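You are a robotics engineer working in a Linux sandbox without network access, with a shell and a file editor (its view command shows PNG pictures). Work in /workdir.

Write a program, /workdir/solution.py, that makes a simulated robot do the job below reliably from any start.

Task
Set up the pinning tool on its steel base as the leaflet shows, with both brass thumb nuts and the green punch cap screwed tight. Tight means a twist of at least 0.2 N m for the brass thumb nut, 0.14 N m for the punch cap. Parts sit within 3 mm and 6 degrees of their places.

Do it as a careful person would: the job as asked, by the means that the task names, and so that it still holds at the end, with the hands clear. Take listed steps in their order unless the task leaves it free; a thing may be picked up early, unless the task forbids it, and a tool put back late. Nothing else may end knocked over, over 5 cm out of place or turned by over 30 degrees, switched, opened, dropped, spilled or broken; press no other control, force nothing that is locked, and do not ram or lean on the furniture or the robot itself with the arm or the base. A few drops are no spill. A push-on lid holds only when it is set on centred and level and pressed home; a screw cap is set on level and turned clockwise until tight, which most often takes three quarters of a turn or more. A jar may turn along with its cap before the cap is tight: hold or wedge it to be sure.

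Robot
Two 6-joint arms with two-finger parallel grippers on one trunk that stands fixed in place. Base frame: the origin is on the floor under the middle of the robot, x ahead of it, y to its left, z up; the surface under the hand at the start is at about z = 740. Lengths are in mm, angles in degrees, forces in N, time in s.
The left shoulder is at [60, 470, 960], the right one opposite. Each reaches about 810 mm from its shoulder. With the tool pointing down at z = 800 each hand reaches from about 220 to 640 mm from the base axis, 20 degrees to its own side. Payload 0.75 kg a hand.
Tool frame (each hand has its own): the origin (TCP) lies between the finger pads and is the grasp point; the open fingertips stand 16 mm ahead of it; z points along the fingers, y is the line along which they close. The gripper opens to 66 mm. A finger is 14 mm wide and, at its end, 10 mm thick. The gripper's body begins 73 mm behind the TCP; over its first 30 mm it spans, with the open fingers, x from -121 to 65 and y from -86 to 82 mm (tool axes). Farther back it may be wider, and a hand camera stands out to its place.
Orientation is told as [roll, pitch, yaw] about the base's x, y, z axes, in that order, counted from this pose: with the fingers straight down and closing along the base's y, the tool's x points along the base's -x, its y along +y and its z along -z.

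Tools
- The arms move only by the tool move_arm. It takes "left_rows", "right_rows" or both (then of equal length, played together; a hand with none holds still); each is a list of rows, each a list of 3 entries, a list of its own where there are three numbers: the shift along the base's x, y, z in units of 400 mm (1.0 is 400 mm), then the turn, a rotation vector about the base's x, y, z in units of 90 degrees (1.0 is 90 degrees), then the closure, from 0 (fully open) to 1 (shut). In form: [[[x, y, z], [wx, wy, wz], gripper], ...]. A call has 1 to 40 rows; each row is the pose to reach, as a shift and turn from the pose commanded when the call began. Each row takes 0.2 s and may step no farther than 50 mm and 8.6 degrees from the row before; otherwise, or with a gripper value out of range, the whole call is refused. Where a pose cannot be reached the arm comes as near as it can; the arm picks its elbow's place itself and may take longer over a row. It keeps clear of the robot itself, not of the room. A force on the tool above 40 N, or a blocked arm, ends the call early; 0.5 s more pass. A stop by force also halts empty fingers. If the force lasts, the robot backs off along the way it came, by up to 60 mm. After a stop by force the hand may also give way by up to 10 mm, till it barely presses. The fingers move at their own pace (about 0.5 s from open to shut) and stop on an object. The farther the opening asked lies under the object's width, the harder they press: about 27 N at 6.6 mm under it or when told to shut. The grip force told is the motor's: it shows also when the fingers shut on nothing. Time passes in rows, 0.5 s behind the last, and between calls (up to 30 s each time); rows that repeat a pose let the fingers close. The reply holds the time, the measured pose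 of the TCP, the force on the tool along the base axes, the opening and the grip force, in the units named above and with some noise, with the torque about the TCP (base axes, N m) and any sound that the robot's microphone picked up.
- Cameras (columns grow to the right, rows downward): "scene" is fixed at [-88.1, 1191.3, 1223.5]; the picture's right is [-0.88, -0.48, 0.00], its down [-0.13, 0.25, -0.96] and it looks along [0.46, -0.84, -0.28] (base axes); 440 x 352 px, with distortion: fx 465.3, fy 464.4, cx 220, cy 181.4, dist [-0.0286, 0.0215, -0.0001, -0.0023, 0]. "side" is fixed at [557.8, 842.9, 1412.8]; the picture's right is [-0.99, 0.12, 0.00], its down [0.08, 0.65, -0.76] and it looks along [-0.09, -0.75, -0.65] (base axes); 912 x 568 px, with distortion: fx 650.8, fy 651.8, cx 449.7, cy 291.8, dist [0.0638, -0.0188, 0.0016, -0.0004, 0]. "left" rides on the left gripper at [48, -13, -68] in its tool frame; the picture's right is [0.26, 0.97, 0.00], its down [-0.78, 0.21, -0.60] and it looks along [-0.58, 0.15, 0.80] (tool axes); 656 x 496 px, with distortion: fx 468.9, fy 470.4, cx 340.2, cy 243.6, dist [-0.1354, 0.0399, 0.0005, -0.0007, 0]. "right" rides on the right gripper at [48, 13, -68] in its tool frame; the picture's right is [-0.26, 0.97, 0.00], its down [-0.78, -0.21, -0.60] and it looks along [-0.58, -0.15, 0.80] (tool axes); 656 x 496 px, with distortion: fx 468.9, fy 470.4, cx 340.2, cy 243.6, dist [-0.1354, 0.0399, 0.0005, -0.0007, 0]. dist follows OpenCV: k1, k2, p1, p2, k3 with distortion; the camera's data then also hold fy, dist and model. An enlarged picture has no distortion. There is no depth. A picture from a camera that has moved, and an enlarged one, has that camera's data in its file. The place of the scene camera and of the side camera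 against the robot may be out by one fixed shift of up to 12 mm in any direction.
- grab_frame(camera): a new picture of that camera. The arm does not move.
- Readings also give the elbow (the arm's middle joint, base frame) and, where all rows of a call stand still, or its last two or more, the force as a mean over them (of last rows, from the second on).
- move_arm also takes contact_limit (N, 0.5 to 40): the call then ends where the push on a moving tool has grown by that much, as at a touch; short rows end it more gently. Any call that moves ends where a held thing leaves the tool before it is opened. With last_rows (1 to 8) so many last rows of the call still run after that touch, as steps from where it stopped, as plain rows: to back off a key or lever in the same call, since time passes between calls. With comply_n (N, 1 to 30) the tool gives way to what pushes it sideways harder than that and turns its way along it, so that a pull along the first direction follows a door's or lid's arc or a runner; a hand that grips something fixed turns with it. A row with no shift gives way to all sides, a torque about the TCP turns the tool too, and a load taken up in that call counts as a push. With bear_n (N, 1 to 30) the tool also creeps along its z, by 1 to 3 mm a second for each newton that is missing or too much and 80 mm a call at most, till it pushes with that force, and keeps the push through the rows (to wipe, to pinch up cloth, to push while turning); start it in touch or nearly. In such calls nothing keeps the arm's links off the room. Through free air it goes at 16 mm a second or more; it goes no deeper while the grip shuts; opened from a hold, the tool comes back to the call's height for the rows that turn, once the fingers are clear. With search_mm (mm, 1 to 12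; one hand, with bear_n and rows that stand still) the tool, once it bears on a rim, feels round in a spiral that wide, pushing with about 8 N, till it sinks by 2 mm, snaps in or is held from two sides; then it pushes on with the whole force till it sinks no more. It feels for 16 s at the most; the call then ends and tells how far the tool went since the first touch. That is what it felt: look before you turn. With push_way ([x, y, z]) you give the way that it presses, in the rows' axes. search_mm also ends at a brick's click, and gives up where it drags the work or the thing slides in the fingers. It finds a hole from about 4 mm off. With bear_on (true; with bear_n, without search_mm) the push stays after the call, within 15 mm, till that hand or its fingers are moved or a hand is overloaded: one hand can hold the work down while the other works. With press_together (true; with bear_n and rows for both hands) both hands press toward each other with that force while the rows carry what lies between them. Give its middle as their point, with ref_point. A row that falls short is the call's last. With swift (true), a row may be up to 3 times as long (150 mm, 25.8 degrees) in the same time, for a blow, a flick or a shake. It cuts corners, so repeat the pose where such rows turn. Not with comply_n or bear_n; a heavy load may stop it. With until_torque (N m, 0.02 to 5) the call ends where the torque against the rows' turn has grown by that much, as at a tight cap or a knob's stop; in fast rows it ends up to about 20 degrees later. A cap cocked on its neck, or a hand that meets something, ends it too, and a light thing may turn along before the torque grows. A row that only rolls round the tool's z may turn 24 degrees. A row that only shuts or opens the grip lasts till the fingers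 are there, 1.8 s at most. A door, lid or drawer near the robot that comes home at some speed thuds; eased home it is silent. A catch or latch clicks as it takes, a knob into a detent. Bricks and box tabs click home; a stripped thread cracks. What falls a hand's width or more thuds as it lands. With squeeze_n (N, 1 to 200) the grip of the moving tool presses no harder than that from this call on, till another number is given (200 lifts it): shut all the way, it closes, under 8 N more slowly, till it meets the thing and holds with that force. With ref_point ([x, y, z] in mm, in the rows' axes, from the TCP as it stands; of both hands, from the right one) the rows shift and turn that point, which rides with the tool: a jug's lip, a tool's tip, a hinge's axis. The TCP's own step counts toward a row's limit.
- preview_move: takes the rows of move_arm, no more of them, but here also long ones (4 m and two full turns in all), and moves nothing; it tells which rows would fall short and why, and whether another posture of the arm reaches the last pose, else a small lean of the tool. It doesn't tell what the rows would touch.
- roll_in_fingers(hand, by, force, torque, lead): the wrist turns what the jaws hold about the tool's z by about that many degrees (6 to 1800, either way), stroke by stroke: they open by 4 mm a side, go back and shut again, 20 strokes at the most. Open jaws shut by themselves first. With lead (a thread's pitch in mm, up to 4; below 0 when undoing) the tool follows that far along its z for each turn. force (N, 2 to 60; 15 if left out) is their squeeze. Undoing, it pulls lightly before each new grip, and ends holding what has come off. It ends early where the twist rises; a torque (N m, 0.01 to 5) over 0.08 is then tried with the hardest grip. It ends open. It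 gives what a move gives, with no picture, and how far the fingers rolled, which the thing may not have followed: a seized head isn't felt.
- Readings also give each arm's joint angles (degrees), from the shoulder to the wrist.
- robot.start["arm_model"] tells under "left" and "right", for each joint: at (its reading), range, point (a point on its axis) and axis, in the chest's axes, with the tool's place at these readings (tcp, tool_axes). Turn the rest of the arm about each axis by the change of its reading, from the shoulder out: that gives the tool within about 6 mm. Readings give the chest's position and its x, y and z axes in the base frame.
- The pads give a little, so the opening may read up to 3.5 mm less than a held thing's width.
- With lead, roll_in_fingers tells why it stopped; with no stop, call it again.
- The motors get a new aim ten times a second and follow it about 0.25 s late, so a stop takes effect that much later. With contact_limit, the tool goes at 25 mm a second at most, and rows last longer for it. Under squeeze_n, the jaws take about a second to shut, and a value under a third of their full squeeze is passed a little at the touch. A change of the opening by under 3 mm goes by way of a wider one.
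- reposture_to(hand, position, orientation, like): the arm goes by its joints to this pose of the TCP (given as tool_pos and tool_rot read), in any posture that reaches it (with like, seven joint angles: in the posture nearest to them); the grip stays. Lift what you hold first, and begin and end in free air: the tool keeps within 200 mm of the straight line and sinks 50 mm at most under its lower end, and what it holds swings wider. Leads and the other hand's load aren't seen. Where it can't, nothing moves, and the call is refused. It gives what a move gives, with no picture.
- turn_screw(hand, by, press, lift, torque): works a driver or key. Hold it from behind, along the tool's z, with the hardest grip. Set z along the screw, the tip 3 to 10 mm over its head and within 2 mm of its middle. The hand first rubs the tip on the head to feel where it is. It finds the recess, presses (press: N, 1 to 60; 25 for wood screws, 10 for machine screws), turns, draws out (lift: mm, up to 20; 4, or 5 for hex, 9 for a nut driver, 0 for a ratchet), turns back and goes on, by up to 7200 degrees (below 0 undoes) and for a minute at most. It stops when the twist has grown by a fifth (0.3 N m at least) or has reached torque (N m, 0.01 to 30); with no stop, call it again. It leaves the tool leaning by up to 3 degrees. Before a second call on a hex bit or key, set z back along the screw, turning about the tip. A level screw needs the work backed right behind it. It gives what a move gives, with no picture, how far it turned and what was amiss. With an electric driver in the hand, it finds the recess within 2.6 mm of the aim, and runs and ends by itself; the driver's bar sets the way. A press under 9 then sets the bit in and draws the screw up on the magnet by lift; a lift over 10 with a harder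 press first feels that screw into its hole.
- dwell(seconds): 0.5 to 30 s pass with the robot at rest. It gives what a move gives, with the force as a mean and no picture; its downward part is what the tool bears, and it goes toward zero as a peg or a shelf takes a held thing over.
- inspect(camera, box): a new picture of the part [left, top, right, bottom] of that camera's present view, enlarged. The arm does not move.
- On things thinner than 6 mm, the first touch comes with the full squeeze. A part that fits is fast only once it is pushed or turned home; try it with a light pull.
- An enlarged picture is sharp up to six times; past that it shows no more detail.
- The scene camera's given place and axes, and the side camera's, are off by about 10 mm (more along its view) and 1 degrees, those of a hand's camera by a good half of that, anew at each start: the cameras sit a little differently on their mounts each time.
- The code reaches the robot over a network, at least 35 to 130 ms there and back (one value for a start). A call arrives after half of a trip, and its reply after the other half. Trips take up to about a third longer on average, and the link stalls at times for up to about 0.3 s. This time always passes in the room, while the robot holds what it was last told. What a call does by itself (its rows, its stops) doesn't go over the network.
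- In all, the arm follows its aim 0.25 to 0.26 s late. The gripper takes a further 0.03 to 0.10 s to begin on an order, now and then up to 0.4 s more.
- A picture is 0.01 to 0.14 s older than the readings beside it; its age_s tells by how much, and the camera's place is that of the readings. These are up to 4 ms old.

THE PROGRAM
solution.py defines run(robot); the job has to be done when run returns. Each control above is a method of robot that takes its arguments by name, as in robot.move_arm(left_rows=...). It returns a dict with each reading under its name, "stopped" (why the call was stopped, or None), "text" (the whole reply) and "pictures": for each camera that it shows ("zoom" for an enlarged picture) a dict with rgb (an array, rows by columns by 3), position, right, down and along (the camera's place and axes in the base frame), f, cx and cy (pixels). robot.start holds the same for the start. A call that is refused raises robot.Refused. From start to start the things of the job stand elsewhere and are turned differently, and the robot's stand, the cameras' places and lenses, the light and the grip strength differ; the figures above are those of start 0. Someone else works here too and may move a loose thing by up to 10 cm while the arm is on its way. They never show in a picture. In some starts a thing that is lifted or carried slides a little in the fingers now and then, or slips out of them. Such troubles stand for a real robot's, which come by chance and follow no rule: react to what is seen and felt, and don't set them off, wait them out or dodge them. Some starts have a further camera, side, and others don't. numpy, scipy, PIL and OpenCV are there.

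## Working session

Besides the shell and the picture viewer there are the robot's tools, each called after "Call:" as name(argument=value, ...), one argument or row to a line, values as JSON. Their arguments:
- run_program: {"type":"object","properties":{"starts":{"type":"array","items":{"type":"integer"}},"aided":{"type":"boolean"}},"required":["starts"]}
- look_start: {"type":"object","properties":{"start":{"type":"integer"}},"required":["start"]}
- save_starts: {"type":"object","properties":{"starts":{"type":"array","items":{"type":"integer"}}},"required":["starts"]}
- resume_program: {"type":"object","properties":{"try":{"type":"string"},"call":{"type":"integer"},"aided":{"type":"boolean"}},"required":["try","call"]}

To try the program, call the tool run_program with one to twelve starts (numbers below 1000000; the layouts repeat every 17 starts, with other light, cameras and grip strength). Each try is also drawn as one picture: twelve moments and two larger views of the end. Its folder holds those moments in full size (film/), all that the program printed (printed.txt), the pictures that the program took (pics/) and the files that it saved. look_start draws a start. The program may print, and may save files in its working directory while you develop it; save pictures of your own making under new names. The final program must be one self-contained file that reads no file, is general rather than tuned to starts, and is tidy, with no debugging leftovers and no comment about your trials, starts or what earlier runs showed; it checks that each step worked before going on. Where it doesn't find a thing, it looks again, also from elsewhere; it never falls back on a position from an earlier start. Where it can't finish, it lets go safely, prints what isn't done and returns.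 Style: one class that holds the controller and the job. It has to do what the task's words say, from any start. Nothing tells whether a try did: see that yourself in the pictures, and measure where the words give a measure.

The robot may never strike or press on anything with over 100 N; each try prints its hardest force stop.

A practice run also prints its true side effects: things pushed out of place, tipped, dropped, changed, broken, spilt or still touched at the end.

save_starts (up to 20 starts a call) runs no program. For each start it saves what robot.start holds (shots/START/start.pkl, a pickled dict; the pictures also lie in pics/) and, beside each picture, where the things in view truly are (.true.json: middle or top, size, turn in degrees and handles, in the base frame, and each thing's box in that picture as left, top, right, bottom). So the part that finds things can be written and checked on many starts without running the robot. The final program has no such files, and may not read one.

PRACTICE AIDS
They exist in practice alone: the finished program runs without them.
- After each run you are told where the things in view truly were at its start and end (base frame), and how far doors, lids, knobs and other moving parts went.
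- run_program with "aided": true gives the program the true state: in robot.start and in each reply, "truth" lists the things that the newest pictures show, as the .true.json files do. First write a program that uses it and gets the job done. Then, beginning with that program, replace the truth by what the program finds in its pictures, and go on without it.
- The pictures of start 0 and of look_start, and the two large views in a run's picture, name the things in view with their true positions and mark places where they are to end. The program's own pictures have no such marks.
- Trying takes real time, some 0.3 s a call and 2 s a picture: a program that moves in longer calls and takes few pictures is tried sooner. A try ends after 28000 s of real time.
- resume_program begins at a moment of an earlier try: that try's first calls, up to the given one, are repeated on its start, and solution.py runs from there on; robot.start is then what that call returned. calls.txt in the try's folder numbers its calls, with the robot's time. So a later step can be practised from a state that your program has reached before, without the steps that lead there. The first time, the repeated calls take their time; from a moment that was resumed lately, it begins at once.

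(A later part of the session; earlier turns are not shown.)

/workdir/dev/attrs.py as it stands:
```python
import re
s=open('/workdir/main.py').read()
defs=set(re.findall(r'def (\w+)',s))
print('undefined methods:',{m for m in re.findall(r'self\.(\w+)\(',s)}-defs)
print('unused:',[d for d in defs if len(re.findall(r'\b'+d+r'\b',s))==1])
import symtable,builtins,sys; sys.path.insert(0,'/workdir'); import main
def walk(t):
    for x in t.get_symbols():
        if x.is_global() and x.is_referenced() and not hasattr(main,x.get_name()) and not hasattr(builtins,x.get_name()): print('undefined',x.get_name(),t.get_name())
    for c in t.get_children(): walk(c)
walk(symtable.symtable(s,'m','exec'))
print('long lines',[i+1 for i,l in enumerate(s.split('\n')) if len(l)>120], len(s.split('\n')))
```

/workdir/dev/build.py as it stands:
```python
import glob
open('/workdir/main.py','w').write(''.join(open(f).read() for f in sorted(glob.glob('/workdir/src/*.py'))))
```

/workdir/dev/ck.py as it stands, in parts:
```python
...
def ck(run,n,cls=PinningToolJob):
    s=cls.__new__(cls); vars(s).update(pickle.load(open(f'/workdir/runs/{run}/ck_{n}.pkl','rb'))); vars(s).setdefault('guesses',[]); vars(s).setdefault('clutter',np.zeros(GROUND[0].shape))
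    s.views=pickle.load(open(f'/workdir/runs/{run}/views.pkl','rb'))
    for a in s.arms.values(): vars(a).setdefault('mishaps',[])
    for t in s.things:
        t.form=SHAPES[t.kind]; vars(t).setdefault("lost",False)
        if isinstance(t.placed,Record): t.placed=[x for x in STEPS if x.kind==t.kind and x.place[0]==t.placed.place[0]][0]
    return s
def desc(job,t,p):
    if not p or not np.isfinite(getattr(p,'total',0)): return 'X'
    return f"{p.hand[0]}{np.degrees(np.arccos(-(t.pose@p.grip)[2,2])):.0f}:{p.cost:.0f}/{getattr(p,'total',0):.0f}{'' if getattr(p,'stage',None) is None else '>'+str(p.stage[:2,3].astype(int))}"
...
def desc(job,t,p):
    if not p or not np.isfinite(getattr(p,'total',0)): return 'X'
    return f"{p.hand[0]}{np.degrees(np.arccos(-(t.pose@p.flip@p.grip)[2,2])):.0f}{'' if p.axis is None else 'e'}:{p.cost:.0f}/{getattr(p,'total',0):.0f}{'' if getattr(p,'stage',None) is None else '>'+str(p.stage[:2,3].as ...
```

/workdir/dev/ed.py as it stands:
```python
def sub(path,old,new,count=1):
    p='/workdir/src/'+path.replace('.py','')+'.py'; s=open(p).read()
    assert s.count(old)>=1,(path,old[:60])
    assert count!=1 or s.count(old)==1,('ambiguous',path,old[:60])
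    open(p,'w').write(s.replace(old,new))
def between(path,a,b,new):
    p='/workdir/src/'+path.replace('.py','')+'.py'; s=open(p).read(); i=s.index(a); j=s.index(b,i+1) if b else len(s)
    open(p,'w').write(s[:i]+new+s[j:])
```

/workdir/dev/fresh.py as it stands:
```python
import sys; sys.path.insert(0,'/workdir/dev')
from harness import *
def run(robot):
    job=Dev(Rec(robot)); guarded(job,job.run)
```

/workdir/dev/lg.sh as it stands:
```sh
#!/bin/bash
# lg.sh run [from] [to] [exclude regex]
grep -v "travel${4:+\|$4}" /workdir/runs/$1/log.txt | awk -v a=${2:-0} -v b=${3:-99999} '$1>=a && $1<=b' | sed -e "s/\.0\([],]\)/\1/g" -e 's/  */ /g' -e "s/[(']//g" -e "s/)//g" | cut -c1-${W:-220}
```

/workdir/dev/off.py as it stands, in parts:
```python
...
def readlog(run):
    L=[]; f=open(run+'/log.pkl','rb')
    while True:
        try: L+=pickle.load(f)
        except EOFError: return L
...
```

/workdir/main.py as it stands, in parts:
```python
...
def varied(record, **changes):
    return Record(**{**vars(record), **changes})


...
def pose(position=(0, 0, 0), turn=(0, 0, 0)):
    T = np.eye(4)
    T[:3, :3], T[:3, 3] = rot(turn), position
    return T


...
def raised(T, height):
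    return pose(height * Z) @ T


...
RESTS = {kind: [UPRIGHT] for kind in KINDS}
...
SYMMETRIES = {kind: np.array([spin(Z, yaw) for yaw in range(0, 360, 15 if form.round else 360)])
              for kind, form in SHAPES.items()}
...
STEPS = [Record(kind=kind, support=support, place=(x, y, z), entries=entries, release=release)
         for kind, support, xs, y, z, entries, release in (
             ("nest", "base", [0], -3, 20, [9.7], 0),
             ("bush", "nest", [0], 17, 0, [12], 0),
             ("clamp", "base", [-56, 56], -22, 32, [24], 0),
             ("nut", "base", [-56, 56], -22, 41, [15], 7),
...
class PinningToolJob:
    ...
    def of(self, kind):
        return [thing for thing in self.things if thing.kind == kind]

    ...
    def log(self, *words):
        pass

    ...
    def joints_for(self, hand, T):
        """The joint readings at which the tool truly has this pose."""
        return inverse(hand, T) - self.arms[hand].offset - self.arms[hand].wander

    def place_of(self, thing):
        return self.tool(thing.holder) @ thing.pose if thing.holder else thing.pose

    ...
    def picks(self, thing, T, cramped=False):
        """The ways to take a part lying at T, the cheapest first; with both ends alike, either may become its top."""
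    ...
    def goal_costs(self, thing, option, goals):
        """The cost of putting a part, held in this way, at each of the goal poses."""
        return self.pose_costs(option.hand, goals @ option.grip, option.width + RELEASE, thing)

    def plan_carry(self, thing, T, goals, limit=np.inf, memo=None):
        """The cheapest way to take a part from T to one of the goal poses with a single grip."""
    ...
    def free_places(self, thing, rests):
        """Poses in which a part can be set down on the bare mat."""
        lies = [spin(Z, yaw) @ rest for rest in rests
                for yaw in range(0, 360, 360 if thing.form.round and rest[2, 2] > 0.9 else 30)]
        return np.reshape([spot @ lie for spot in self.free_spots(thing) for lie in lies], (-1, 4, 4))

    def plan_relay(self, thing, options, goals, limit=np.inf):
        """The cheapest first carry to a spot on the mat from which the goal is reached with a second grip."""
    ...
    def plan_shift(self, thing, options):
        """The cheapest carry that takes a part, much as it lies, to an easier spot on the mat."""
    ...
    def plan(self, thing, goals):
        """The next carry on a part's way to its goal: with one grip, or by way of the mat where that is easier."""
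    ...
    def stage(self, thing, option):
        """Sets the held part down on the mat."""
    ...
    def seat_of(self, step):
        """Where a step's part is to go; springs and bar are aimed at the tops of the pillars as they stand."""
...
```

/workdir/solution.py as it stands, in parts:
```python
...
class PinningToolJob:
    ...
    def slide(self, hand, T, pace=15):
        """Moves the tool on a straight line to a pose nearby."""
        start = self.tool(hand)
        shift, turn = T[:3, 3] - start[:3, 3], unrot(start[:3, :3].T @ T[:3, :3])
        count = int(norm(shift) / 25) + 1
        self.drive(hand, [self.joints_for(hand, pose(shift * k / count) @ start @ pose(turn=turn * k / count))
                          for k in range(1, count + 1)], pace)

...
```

```bash
cd /workdir/dev; cat > t4.py <<'E'
from ck import *
r=sys.argv[1]; a,b=map(int,sys.argv[2:4]); L=readlog(f'/workdir/runs/{r}')
for d in L:
    if a<=d['n']<=b and d.get('truth'):
        T={t['name']:t for t in d['truth']}
        print(d['n'],d['name'][:4],*[(k,T[k]['centre'],T[k]['tilt'],T[k]['foot_top_z']) for k in ('punch cap','punch','top bar') if k in T])
E
python3 t4.py 030_start82 696 725; python3 t4.py 030_start82 810 835
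```

```text
696 grab ('punch cap', [446.0, -43.0, 857.0], 1, [839.0, 874.0]) ('punch', [446.0, -43.0, 812.0], 0, [790.0, 834.0]) ('top bar', [454.0, -44.0, 812.0], 0, [800.0, 824.0])
697 move ('punch cap', [444.0, -45.0, 853.0], 1, [835.0, 871.0]) ('punch', [446.0, -43.0, 812.0], 0, [790.0, 834.0]) ('top bar', [454.0, -44.0, 812.0], 0, [800.0, 824.0])
698 move ('punch cap', [445.0, -45.0, 853.0], 1, [835.0, 871.0]) ('punch', [446.0, -43.0, 812.0], 0, [790.0, 834.0]) ('top bar', [454.0, -44.0, 812.0], 0, [800.0, 824.0])
699 move ('punch cap', [445.0, -45.0, 850.0], 1, [832.0, 867.0]) ('punch', [446.0, -43.0, 812.0], 0, [790.0, 834.0]) ('top bar', [454.0, -44.0, 812.0], 0, [800.0, 824.0])
700 move ('punch cap', [446.0, -44.0, 847.0], 1, [829.0, 865.0]) ('punch', [446.0, -43.0, 812.0], 0, [790.0, 834.0]) ('top bar', [454.0, -44.0, 812.0], 0, [800.0, 824.0])
701 move ('punch cap', [446.0, -45.0, 844.0], 1, [826.0, 861.0]) ('punch', [446.0, -43.0, 812.0], 0, [790.0, 834.0]) ('top bar', [454.0, -44.0, 812.0], 0, [800.0, 824.0])
702 move ('punch cap', [446.0, -45.0, 842.0], 1, [824.0, 859.0]) ('punch', [446.0, -43.0, 812.0], 0, [790.0, 834.0]) ('top bar', [454.0, -44.0, 812.0], 0, [800.0, 824.0])
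703 move ('punch cap', [447.0, -44.0, 841.0], 1, [824.0, 859.0]) ('punch', [446.0, -43.0, 812.0], 0, [790.0, 834.0]) ('top bar', [454.0, -44.0, 812.0], 0, [800.0, 824.0])
704 move ('punch cap', [446.0, -43.0, 841.0], 1, [823.0, 859.0]) ('punch', [445.0, -43.0, 812.0], 4, [789.0, 835.0]) ('top bar', [453.0, -44.0, 813.0], 4, [799.0, 826.0])
705 move ('punch cap', [445.0, -43.0, 841.0], 1, [823.0, 859.0]) ('punch', [444.0, -43.0, 812.0], 5, [789.0, 835.0]) ('top bar', [452.0, -44.0, 813.0], 5, [799.0, 827.0])
706 move ('punch cap', [446.0, -45.0, 869.0], 1, [851.0, 887.0]) ('punch', [445.0, -44.0, 812.0], 0, [790.0, 834.0]) ('top bar', [453.0, -45.0, 812.0], 0, [800.0, 824.0])
707 grab ('punch cap', [446.0, -45.0, 869.0], 1, [851.0, 887.0]) ('punch', [445.0, -44.0, 812.0], 0, [790.0, 834.0]) ('top bar', [453.0, -45.0, 812.0], 0, [800.0, 824.0])
708 move ('punch cap', [447.0, -43.0, 868.0], 1, [850.0, 886.0]) ('punch', [445.0, -44.0, 812.0], 0, [790.0, 834.0]) ('top bar', [453.0, -45.0, 812.0], 0, [800.0, 824.0])
709 move ('punch cap', [447.0, -43.0, 867.0], 1, [849.0, 885.0]) ('punch', [445.0, -44.0, 812.0], 0, [790.0, 834.0]) ('top bar', [453.0, -45.0, 812.0], 0, [800.0, 824.0])
710 move ('punch cap', [446.0, -44.0, 857.0], 1, [839.0, 875.0]) ('punch', [445.0, -44.0, 812.0], 0, [790.0, 834.0]) ('top bar', [453.0, -45.0, 812.0], 0, [800.0, 824.0])
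711 grab ('punch cap', [446.0, -44.0, 857.0], 1, [839.0, 875.0]) ('punch', [445.0, -44.0, 812.0], 0, [790.0, 834.0]) ('top bar', [453.0, -45.0, 812.0], 0, [800.0, 824.0])
712 move ('punch cap', [445.0, -44.0, 854.0], 1, [836.0, 872.0]) ('punch', [445.0, -44.0, 812.0], 0, [790.0, 834.0]) ('top bar', [453.0, -45.0, 812.0], 0, [800.0, 824.0])
713 move ('punch cap', [446.0, -44.0, 854.0], 1, [836.0, 872.0]) ('punch', [445.0, -44.0, 812.0], 0, [790.0, 834.0]) ('top bar', [453.0, -45.0, 812.0], 0, [800.0, 824.0])
714 move ('punch cap', [446.0, -43.0, 848.0], 1, [830.0, 866.0]) ('punch', [445.0, -44.0, 812.0], 0, [790.0, 834.0]) ('top bar', [453.0, -45.0, 812.0], 0, [800.0, 824.0])
715 move ('punch cap', [446.0, -42.0, 846.0], 1, [829.0, 864.0]) ('punch', [445.0, -44.0, 812.0], 0, [790.0, 834.0]) ('top bar', [453.0, -45.0, 812.0], 0, [800.0, 824.0])
716 move ('punch cap', [446.0, -42.0, 846.0], 1, [828.0, 864.0]) ('punch', [445.0, -44.0, 812.0], 0, [790.0, 834.0]) ('top bar', [453.0, -45.0, 812.0], 0, [800.0, 824.0])
717 move ('punch cap', [446.0, -43.0, 846.0], 1, [828.0, 864.0]) ('punch', [445.0, -44.0, 812.0], 0, [790.0, 834.0]) ('top bar', [453.0, -45.0, 812.0], 0, [800.0, 824.0])
718 move ('punch cap', [446.0, -43.0, 846.0], 1, [828.0, 864.0]) ('punch', [445.0, -44.0, 812.0], 0, [790.0, 834.0]) ('top bar', [453.0, -45.0, 812.0], 0, [800.0, 824.0])
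719 move ('punch cap', [447.0, -44.0, 846.0], 1, [828.0, 864.0]) ('punch', [445.0, -44.0, 812.0], 0, [790.0, 834.0]) ('top bar', [453.0, -45.0, 812.0], 0, [800.0, 824.0])
720 move ('punch cap', [446.0, -46.0, 842.0], 1, [824.0, 860.0]) ('punch', [445.0, -44.0, 812.0], 0, [790.0, 834.0]) ('top bar', [453.0, -45.0, 812.0], 0, [800.0, 824.0])
721 move ('punch cap', [446.0, -45.0, 842.0], 1, [824.0, 859.0]) ('punch', [445.0, -44.0, 812.0], 0, [790.0, 834.0]) ('top bar', [453.0, -45.0, 812.0], 0, [800.0, 824.0])
722 move ('punch cap', [446.0, -44.0, 841.0], 2, [823.0, 859.0]) ('punch', [445.0, -44.0, 812.0], 2, [790.0, 834.0]) ('top bar', [453.0, -45.0, 812.0], 2, [800.0, 825.0])
723 move ('punch cap', [446.0, -44.0, 841.0], 2, [823.0, 859.0]) ('punch', [444.0, -44.0, 812.0], 3, [790.0, 834.0]) ('top bar', [452.0, -45.0, 812.0], 3, [799.0, 825.0])
724 move ('punch cap', [446.0, -44.0, 868.0], 2, [850.0, 886.0]) ('punch', [445.0, -44.0, 812.0], 0, [790.0, 834.0]) ('top bar', [453.0, -45.0, 812.0], 0, [800.0, 824.0])
725 grab ('punch cap', [446.0, -44.0, 868.0], 2, [850.0, 886.0]) ('punch', [445.0, -44.0, 812.0], 0, [790.0, 834.0]) ('top bar', [453.0, -45.0, 812.0], 0, [800.0, 824.0])
810 move ('punch cap', [446.0, -44.0, 879.0], 0, [862.0, 897.0]) ('punch', [445.0, -44.0, 812.0], 0, [790.0, 834.0]) ('top bar', [453.0, -45.0, 812.0], 0, [800.0, 824.0])
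811 grab ('punch cap', [446.0, -44.0, 880.0], 0, [862.0, 897.0]) ('punch', [445.0, -44.0, 812.0], 0, [790.0, 834.0]) ('top bar', [453.0, -45.0, 812.0], 0, [800.0, 824.0])
812 move ('punch cap', [446.0, -44.0, 865.0], 0, [848.0, 883.0]) ('punch', [445.0, -44.0, 812.0], 0, [790.0, 834.0]) ('top bar', [453.0, -45.0, 812.0], 0, [800.0, 824.0])
813 move ('punch cap', [445.0, -44.0, 857.0], 1, [840.0, 875.0]) ('punch', [445.0, -44.0, 812.0], 0, [790.0, 834.0]) ('top bar', [453.0, -45.0, 812.0], 0, [800.0, 824.0])
814 grab ('punch cap', [445.0, -44.0, 857.0], 1, [840.0, 875.0]) ('punch', [445.0, -44.0, 812.0], 0, [790.0, 834.0]) ('top bar', [453.0, -45.0, 812.0], 0, [800.0, 824.0])
815 move ('punch cap', [445.0, -44.0, 853.0], 1, [835.0, 870.0]) ('punch', [445.0, -44.0, 812.0], 0, [790.0, 834.0]) ('top bar', [453.0, -45.0, 812.0], 0, [800.0, 824.0])
816 move ('punch cap', [444.0, -43.0, 847.0], 1, [830.0, 865.0]) ('punch', [445.0, -44.0, 812.0], 0, [790.0, 834.0]) ('top bar', [453.0, -45.0, 812.0], 0, [800.0, 824.0])
817 move ('punch cap', [444.0, -43.0, 846.0], 1, [828.0, 864.0]) ('punch', [445.0, -44.0, 812.0], 0, [790.0, 834.0]) ('top bar', [453.0, -45.0, 812.0], 0, [800.0, 824.0])
818 move ('punch cap', [444.0, -44.0, 843.0], 1, [826.0, 861.0]) ('punch', [445.0, -44.0, 812.0], 0, [790.0, 834.0]) ('top bar', [453.0, -45.0, 812.0], 0, [800.0, 824.0])
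819 move ('punch cap', [444.0, -46.0, 842.0], 1, [824.0, 860.0]) ('punch', [445.0, -44.0, 812.0], 0, [790.0, 834.0]) ('top bar', [453.0, -45.0, 812.0], 0, [800.0, 824.0])
820 move ('punch cap', [444.0, -46.0, 842.0], 1, [824.0, 860.0]) ('punch', [445.0, -44.0, 812.0], 0, [790.0, 834.0]) ('top bar', [453.0, -45.0, 812.0], 0, [800.0, 824.0])
821 move ('punch cap', [445.0, -45.0, 841.0], 1, [824.0, 859.0]) ('punch', [445.0, -44.0, 812.0], 0, [790.0, 834.0]) ('top bar', [453.0, -45.0, 812.0], 0, [800.0, 824.0])
822 move ('punch cap', [446.0, -43.0, 841.0], 1, [824.0, 859.0]) ('punch', [446.0, -43.0, 812.0], 0, [790.0, 834.0]) ('top bar', [453.0, -45.0, 812.0], 0, [800.0, 824.0])
823 move ('punch cap', [447.0, -43.0, 841.0], 1, [823.0, 859.0]) ('punch', [446.0, -43.0, 812.0], 1, [790.0, 834.0]) ('top bar', [454.0, -45.0, 812.0], 1, [800.0, 824.0])
824 move ('punch cap', [446.0, -43.0, 841.0], 1, [823.0, 859.0]) ('punch', [445.0, -43.0, 812.0], 1, [790.0, 834.0]) ('top bar', [453.0, -45.0, 812.0], 1, [800.0, 825.0])
825 move ('punch cap', [448.0, -43.0, 868.0], 1, [850.0, 886.0]) ('punch', [446.0, -43.0, 812.0], 0, [790.0, 834.0]) ('top bar', [454.0, -45.0, 812.0], 0, [800.0, 824.0])
826 grab ('punch cap', [449.0, -43.0, 868.0], 1, [850.0, 886.0]) ('punch', [446.0, -43.0, 812.0], 0, [790.0, 834.0]) ('top bar', [454.0, -45.0, 812.0], 0, [800.0, 824.0])
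827 move ('punch cap', [446.0, -43.0, 864.0], 1, [847.0, 882.0]) ('punch', [446.0, -43.0, 812.0], 0, [790.0, 834.0]) ('top bar', [454.0, -45.0, 812.0], 0, [800.0, 824.0])
828 move ('punch cap', [447.0, -42.0, 858.0], 1, [840.0, 876.0]) ('punch', [446.0, -43.0, 812.0], 0, [790.0, 834.0]) ('top bar', [454.0, -45.0, 812.0], 0, [800.0, 824.0])
829 move ('punch cap', [446.0, -42.0, 857.0], 1, [840.0, 875.0]) ('punch', [446.0, -43.0, 812.0], 0, [790.0, 834.0]) ('top bar', [454.0, -45.0, 812.0], 0, [800.0, 824.0])
830 grab ('punch cap', [446.0, -42.0, 857.0], 1, [840.0, 875.0]) ('punch', [446.0, -43.0, 812.0], 0, [790.0, 834.0]) ('top bar', [454.0, -45.0, 812.0], 0, [800.0, 824.0])
831 move ('punch cap', [445.0, -44.0, 855.0], 1, [837.0, 873.0]) ('punch', [446.0, -43.0, 812.0], 0, [790.0, 834.0]) ('top bar', [454.0, -45.0, 812.0], 0, [800.0, 824.0])
832 move ('punch cap', [444.0, -44.0, 853.0], 1, [836.0, 871.0]) ('punch', [446.0, -43.0, 812.0], 0, [790.0, 834.0]) ('top bar', [454.0, -45.0, 812.0], 0, [800.0, 824.0])
833 move ('punch cap', [445.0, -42.0, 853.0], 1, [836.0, 871.0]) ('punch', [446.0, -43.0, 812.0], 0, [790.0, 834.0]) ('top bar', [454.0, -45.0, 812.0], 0, [800.0, 824.0])
834 move ('punch cap', [447.0, -41.0, 850.0], 1, [832.0, 868.0]) ('punch', [446.0, -43.0, 812.0], 0, [790.0, 834.0]) ('top bar', [454.0, -45.0, 812.0], 0, [800.0, 824.0])
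835 move ('punch cap', [447.0, -41.0, 849.0], 1, [831.0, 867.0]) ('punch', [446.0, -43.0, 812.0], 0, [790.0, 834.0]) ('top bar', [454.0, -45.0, 812.0], 0, [800.0, 824.0])
```

```bash
cd /workdir/dev; cat > feels.py <<'E'
import sys,glob,collections
S=collections.defaultdict(list)
for f in sorted(sum((glob.glob(f'/workdir/runs/{a}_start*/log.txt') for a in sys.argv[1:]),[])):
    n=0; kind=None; ent={'cap':2}
    for l in open(f):
        w=l.split()
        if len(w)<2: continue
        if w[1]=='plan':
            if w[2]!=kind: n=0
            kind=w[2]
        if w[1]=='seat':
            z=float(l.split('part')[1].replace('[',' ').split()[2])
            if kind!='cap' or z>18.5: n+=1
        if w[1]=='seated': S[w[2]].append(n); n=0
for k,v in S.items(): print(k,len(v),sorted(collections.Counter(v).items()))
E
python3 feels.py 027 029 030; ./lg.sh 030_start88 600 830 "travel\|steer\|align\|lower\|look\|TRUTH\|CHECK" | cut -c1-190 | head -60
```

```text
nest 34 [(1, 34)]
bush 34 [(1, 32), (2, 2)]
clamp 68 [(1, 64), (2, 1), (3, 2), (4, 1)]
nut 66 [(1, 62), (2, 4)]
pillar 66 [(1, 65), (2, 1)]
spring 64 [(1, 64)]
bar 31 [(1, 30), (2, 1)]
punch 30 [(1, 29), (2, 1)]
cap 30 [(1, 21), (2, 5), (3, 1), (5, 1), (9, 1), (10, 1)]
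603 gripped bar 43.90 44
604 CHAOS slide bar 13.10
607 doubt bar 0.26 0.67 [ 0.21 0.5 -12.6 0.68 -0.01 -0.05]
618 seat [401.72 62.06 799.61] part [-1.56 -5.67 49.42 -1.85 0.68 -0.01]
625 seated bar [ 0.63 22.69 58.98]
628 placed bar True 1.23 1.17 0.42
628 plan punch left 7.71 False [-37.53 22.39 128.83 21.14 38.14 37.29]
632 doubt punch 0.78 0.88 [-3.13 -0.47 0.55 0.07 2.47 0.01]
639 gripped punch 13.60 14.80
640 CHAOS punch 0.28
641 TEXT [heard: thud]
641 stopped fake drop
641 TROUBLE the left arm was stopped: fake drop 
648 guesses [270.0, 376.0, 745.0, 0.1, 0.81, 2, 270.0, 376.0, 745.0, 0.1, 0.8, 2, 269.0, 377.0, 746.0, -0.1, 0.68, 2, 269.0, 377.0, 749.0, 0.4, 0.54, 2]
652 confirm punch [269.82 376.17 744.71] 2 [269.0, 376.0, 745.0, 0.1, True, 0.88, 1.0, 2, 269.0, 376.0, 745.0, 0.1, True, 0.87, 1.0, 2, 269.0, 376.0, 745.0, 0.1, True, 0.86, 1.0, 2]
652 SEARCH punch array[269., 376., 745.], array[-0.09, -0.99, 0.13]
652 plan punch left 14.02 True [-16.58 14.27 144.55 -20.22 23.23 7.36]
661 gripped punch 43.10 44
671 plan punch left 12.82 True [-65.49 54.53 61.09 -3.89 73.08 -64.81]
676 doubt punch 0.67 0.74 [-2.58 1.76 -0.44 2.06 2.77 -0.16]
681 gripped punch 42.90 44
691 plan punch left 12.78 True [-65.26 55.24 59.83 -3.74 73.65 -64.67]
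702 gripped punch 43.00 44
705 doubt punch 0.77 0.86 [-2.66 2.02 0.16 -0.09 0.04 2.7 ]
712 plan punch left 12.78 True [-65.26 55.2 59.9 -3.73 73.64 -64.67]
716 doubt punch 0.64 0.73 [-2.8 1.93 -0.43 2.12 2.92 -0.16]
720 gripped punch 42.80 44
729 plan punch left 12.78 True [-65.2 54.88 60.62 -3.74 73.33 -64.62]
739 gripped punch 42.90 44
749 TROUBLE the punch cannot be brought to its place 
750 plan punch right 13.05 True [62.41 44.95 81.06 13.84 49.15 54.75]
761 gripped punch 42.90 44
771 plan punch right 18.62 True [56.33 43.5 92.82 55.04 37.57 75.09]
780 gripped punch 13.50 14.80
790 plan punch right 8.75 False [ 30.28 25.31 122.61 -0.2 13.63 1.72]
799 gripped punch 13.60 14.80
802 doubt punch 0.73 0.90 [-0.15 0.32 -2.66 0.64 1.88 0.19]
809 seat [402.69 68.59 790.74] part [ 0.16 0.15 34.17 -0.3 0.5 0.16]
817 seated punch [-0.41 -7.27 -7.43]
820 doubt punch 0.62 0.82 [ 0.7 -0.01 -6.28 -0.57 1.91 0.02]
820 doubt punch 0.82 0.87 [ 3.29 -0.85 -7.71 -1.71 -0.51 0.01]
820 unsure punch True 2.57 -7.23 2.01
823 placed punch True 0.04 -0.33 0.15
823 plan cap left 2.06 False [ -4.22 56.64 56.04 -8.1 63.7 -103.09]
```

```bash
cd /workdir/dev; cat > t5.py <<'E'
from ck import *
job=ck('030_start88',749); t=job.of('punch')[0]; step=[s for s in STEPS if s.kind=='punch'][0]
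goals=raised(job.seat_of(step),step.release)@SYMMETRIES['punch']
print(t.pose.round(2)); d=job.plan_carry(t,t.pose,goals); print('direct',desc(job,t,d))
r=job.plan_relay(t,job.picks(t,t.pose),goals); print('relay',desc(job,t,r)); 
if np.isfinite(r.total):
    print(r.stage.round(2)); d=job.plan_carry(t,r.stage,goals); print('from stage',d.total, d.hand, np.degrees(job.joints_for(d.hand,r.stage@d.grip)).round(1))
p=job.plan(t,goals); print('plan',desc(job,t,p)); print(p.stage.round(2))
for o in job.picks(t,t.pose)[:60]:
    c=job.goal_costs(t,o,goals).min()
    if np.isfinite(c): print(desc(job,t,o),c)
E
python3 t5.py
```

```text
[[ -0.26  -0.97   0.   259.77]
 [  0.13  -0.04   0.99 -22.95]
 [ -0.96   0.26   0.14 742.21]
 [  0.     0.     0.     1.  ]]
direct X
relay X
plan r11e:14/14>[290 -18]t82
[[ -0.07  -0.87  -0.5  290.9 ]
 [  0.12  -0.5    0.86 -18.88]
 [ -0.99   0.     0.14 742.19]
 [  0.     0.     0.     1.  ]]
```

```bash
cd /workdir/dev; cat > e1.py <<'E'
from ed import *
between('g_plan','    def plan_shift(self','    def plan(self','''    def plan_shift(self, thing, options):
        """The cheapest carry that takes a part, much as it lies, to a spot on the mat where it is easily taken."""
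        best, retaking = Record(total=np.inf), {}
        for option in options[:10] + options[10::len(options) // 20 + 1]:
            upward = (self.place_of(thing) @ option.flip @ SYMMETRIES[thing.kind])[:, 2, :3]
            rest = max(RESTS[thing.kind], key=lambda rest: (upward @ rest[2, :3]).max())
            stages = self.free_places(thing, [rest])[:144, None] @ SYMMETRIES[thing.kind]
            costs = option.cost + self.goal_costs(thing, option, stages) + np.linspace(0, 5, len(stages))[:, None]
            for row, own in sorted(zip(stages, costs), key=lambda entry: entry[1].min()):
                key = row[0].tobytes()
                if own.min() < best.total and key not in retaking:
                    retaking[key] = min([40] + [pick.cost for pick in self.picks(thing, row[0])])
                if own.min() + retaking.get(key, 0) < best.total:
                    best = varied(option, total=own.min() + retaking[key], stage=row[own.argmin()])
        return best

''')
E
python3 e1.py; cd ..; python3 dev/build.py; cd dev; cat >> t5.py <<'E'
t0=time.time(); p=job.plan(t,goals); print(time.time()-t0)
t.pose=p.stage; p=job.plan(t,goals); print('then',desc(job,t,p))
job.free_spots=lambda thing:[]; print(job.plan_shift(t,job.picks(t,t.pose)))
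E
python3 t5.py
```

```text
[[ -0.26  -0.97   0.   259.77]
 [  0.13  -0.04   0.99 -22.95]
 [ -0.96   0.26   0.14 742.21]
 [  0.     0.     0.     1.  ]]
direct X
relay X
plan r11e:14/15>[301   0]t82
[[ -0.14  -0.    -0.99 301.8 ]
 [  0.    -1.     0.    -0.  ]
 [ -0.99   0.     0.14 742.19]
 [  0.     0.     0.     1.  ]]
12.73240852355957
then l4:1/9>[378 229]t82
namespace(total=inf)
```

```bash
cd /workdir; python3 dev/attrs.py | grep -v top; cp dev/fresh.py solution.py
```

```text
undefined methods: set()
unused: ['__init__']
long lines [822, 1117, 1158, 1188, 1965, 2014] 2066
```

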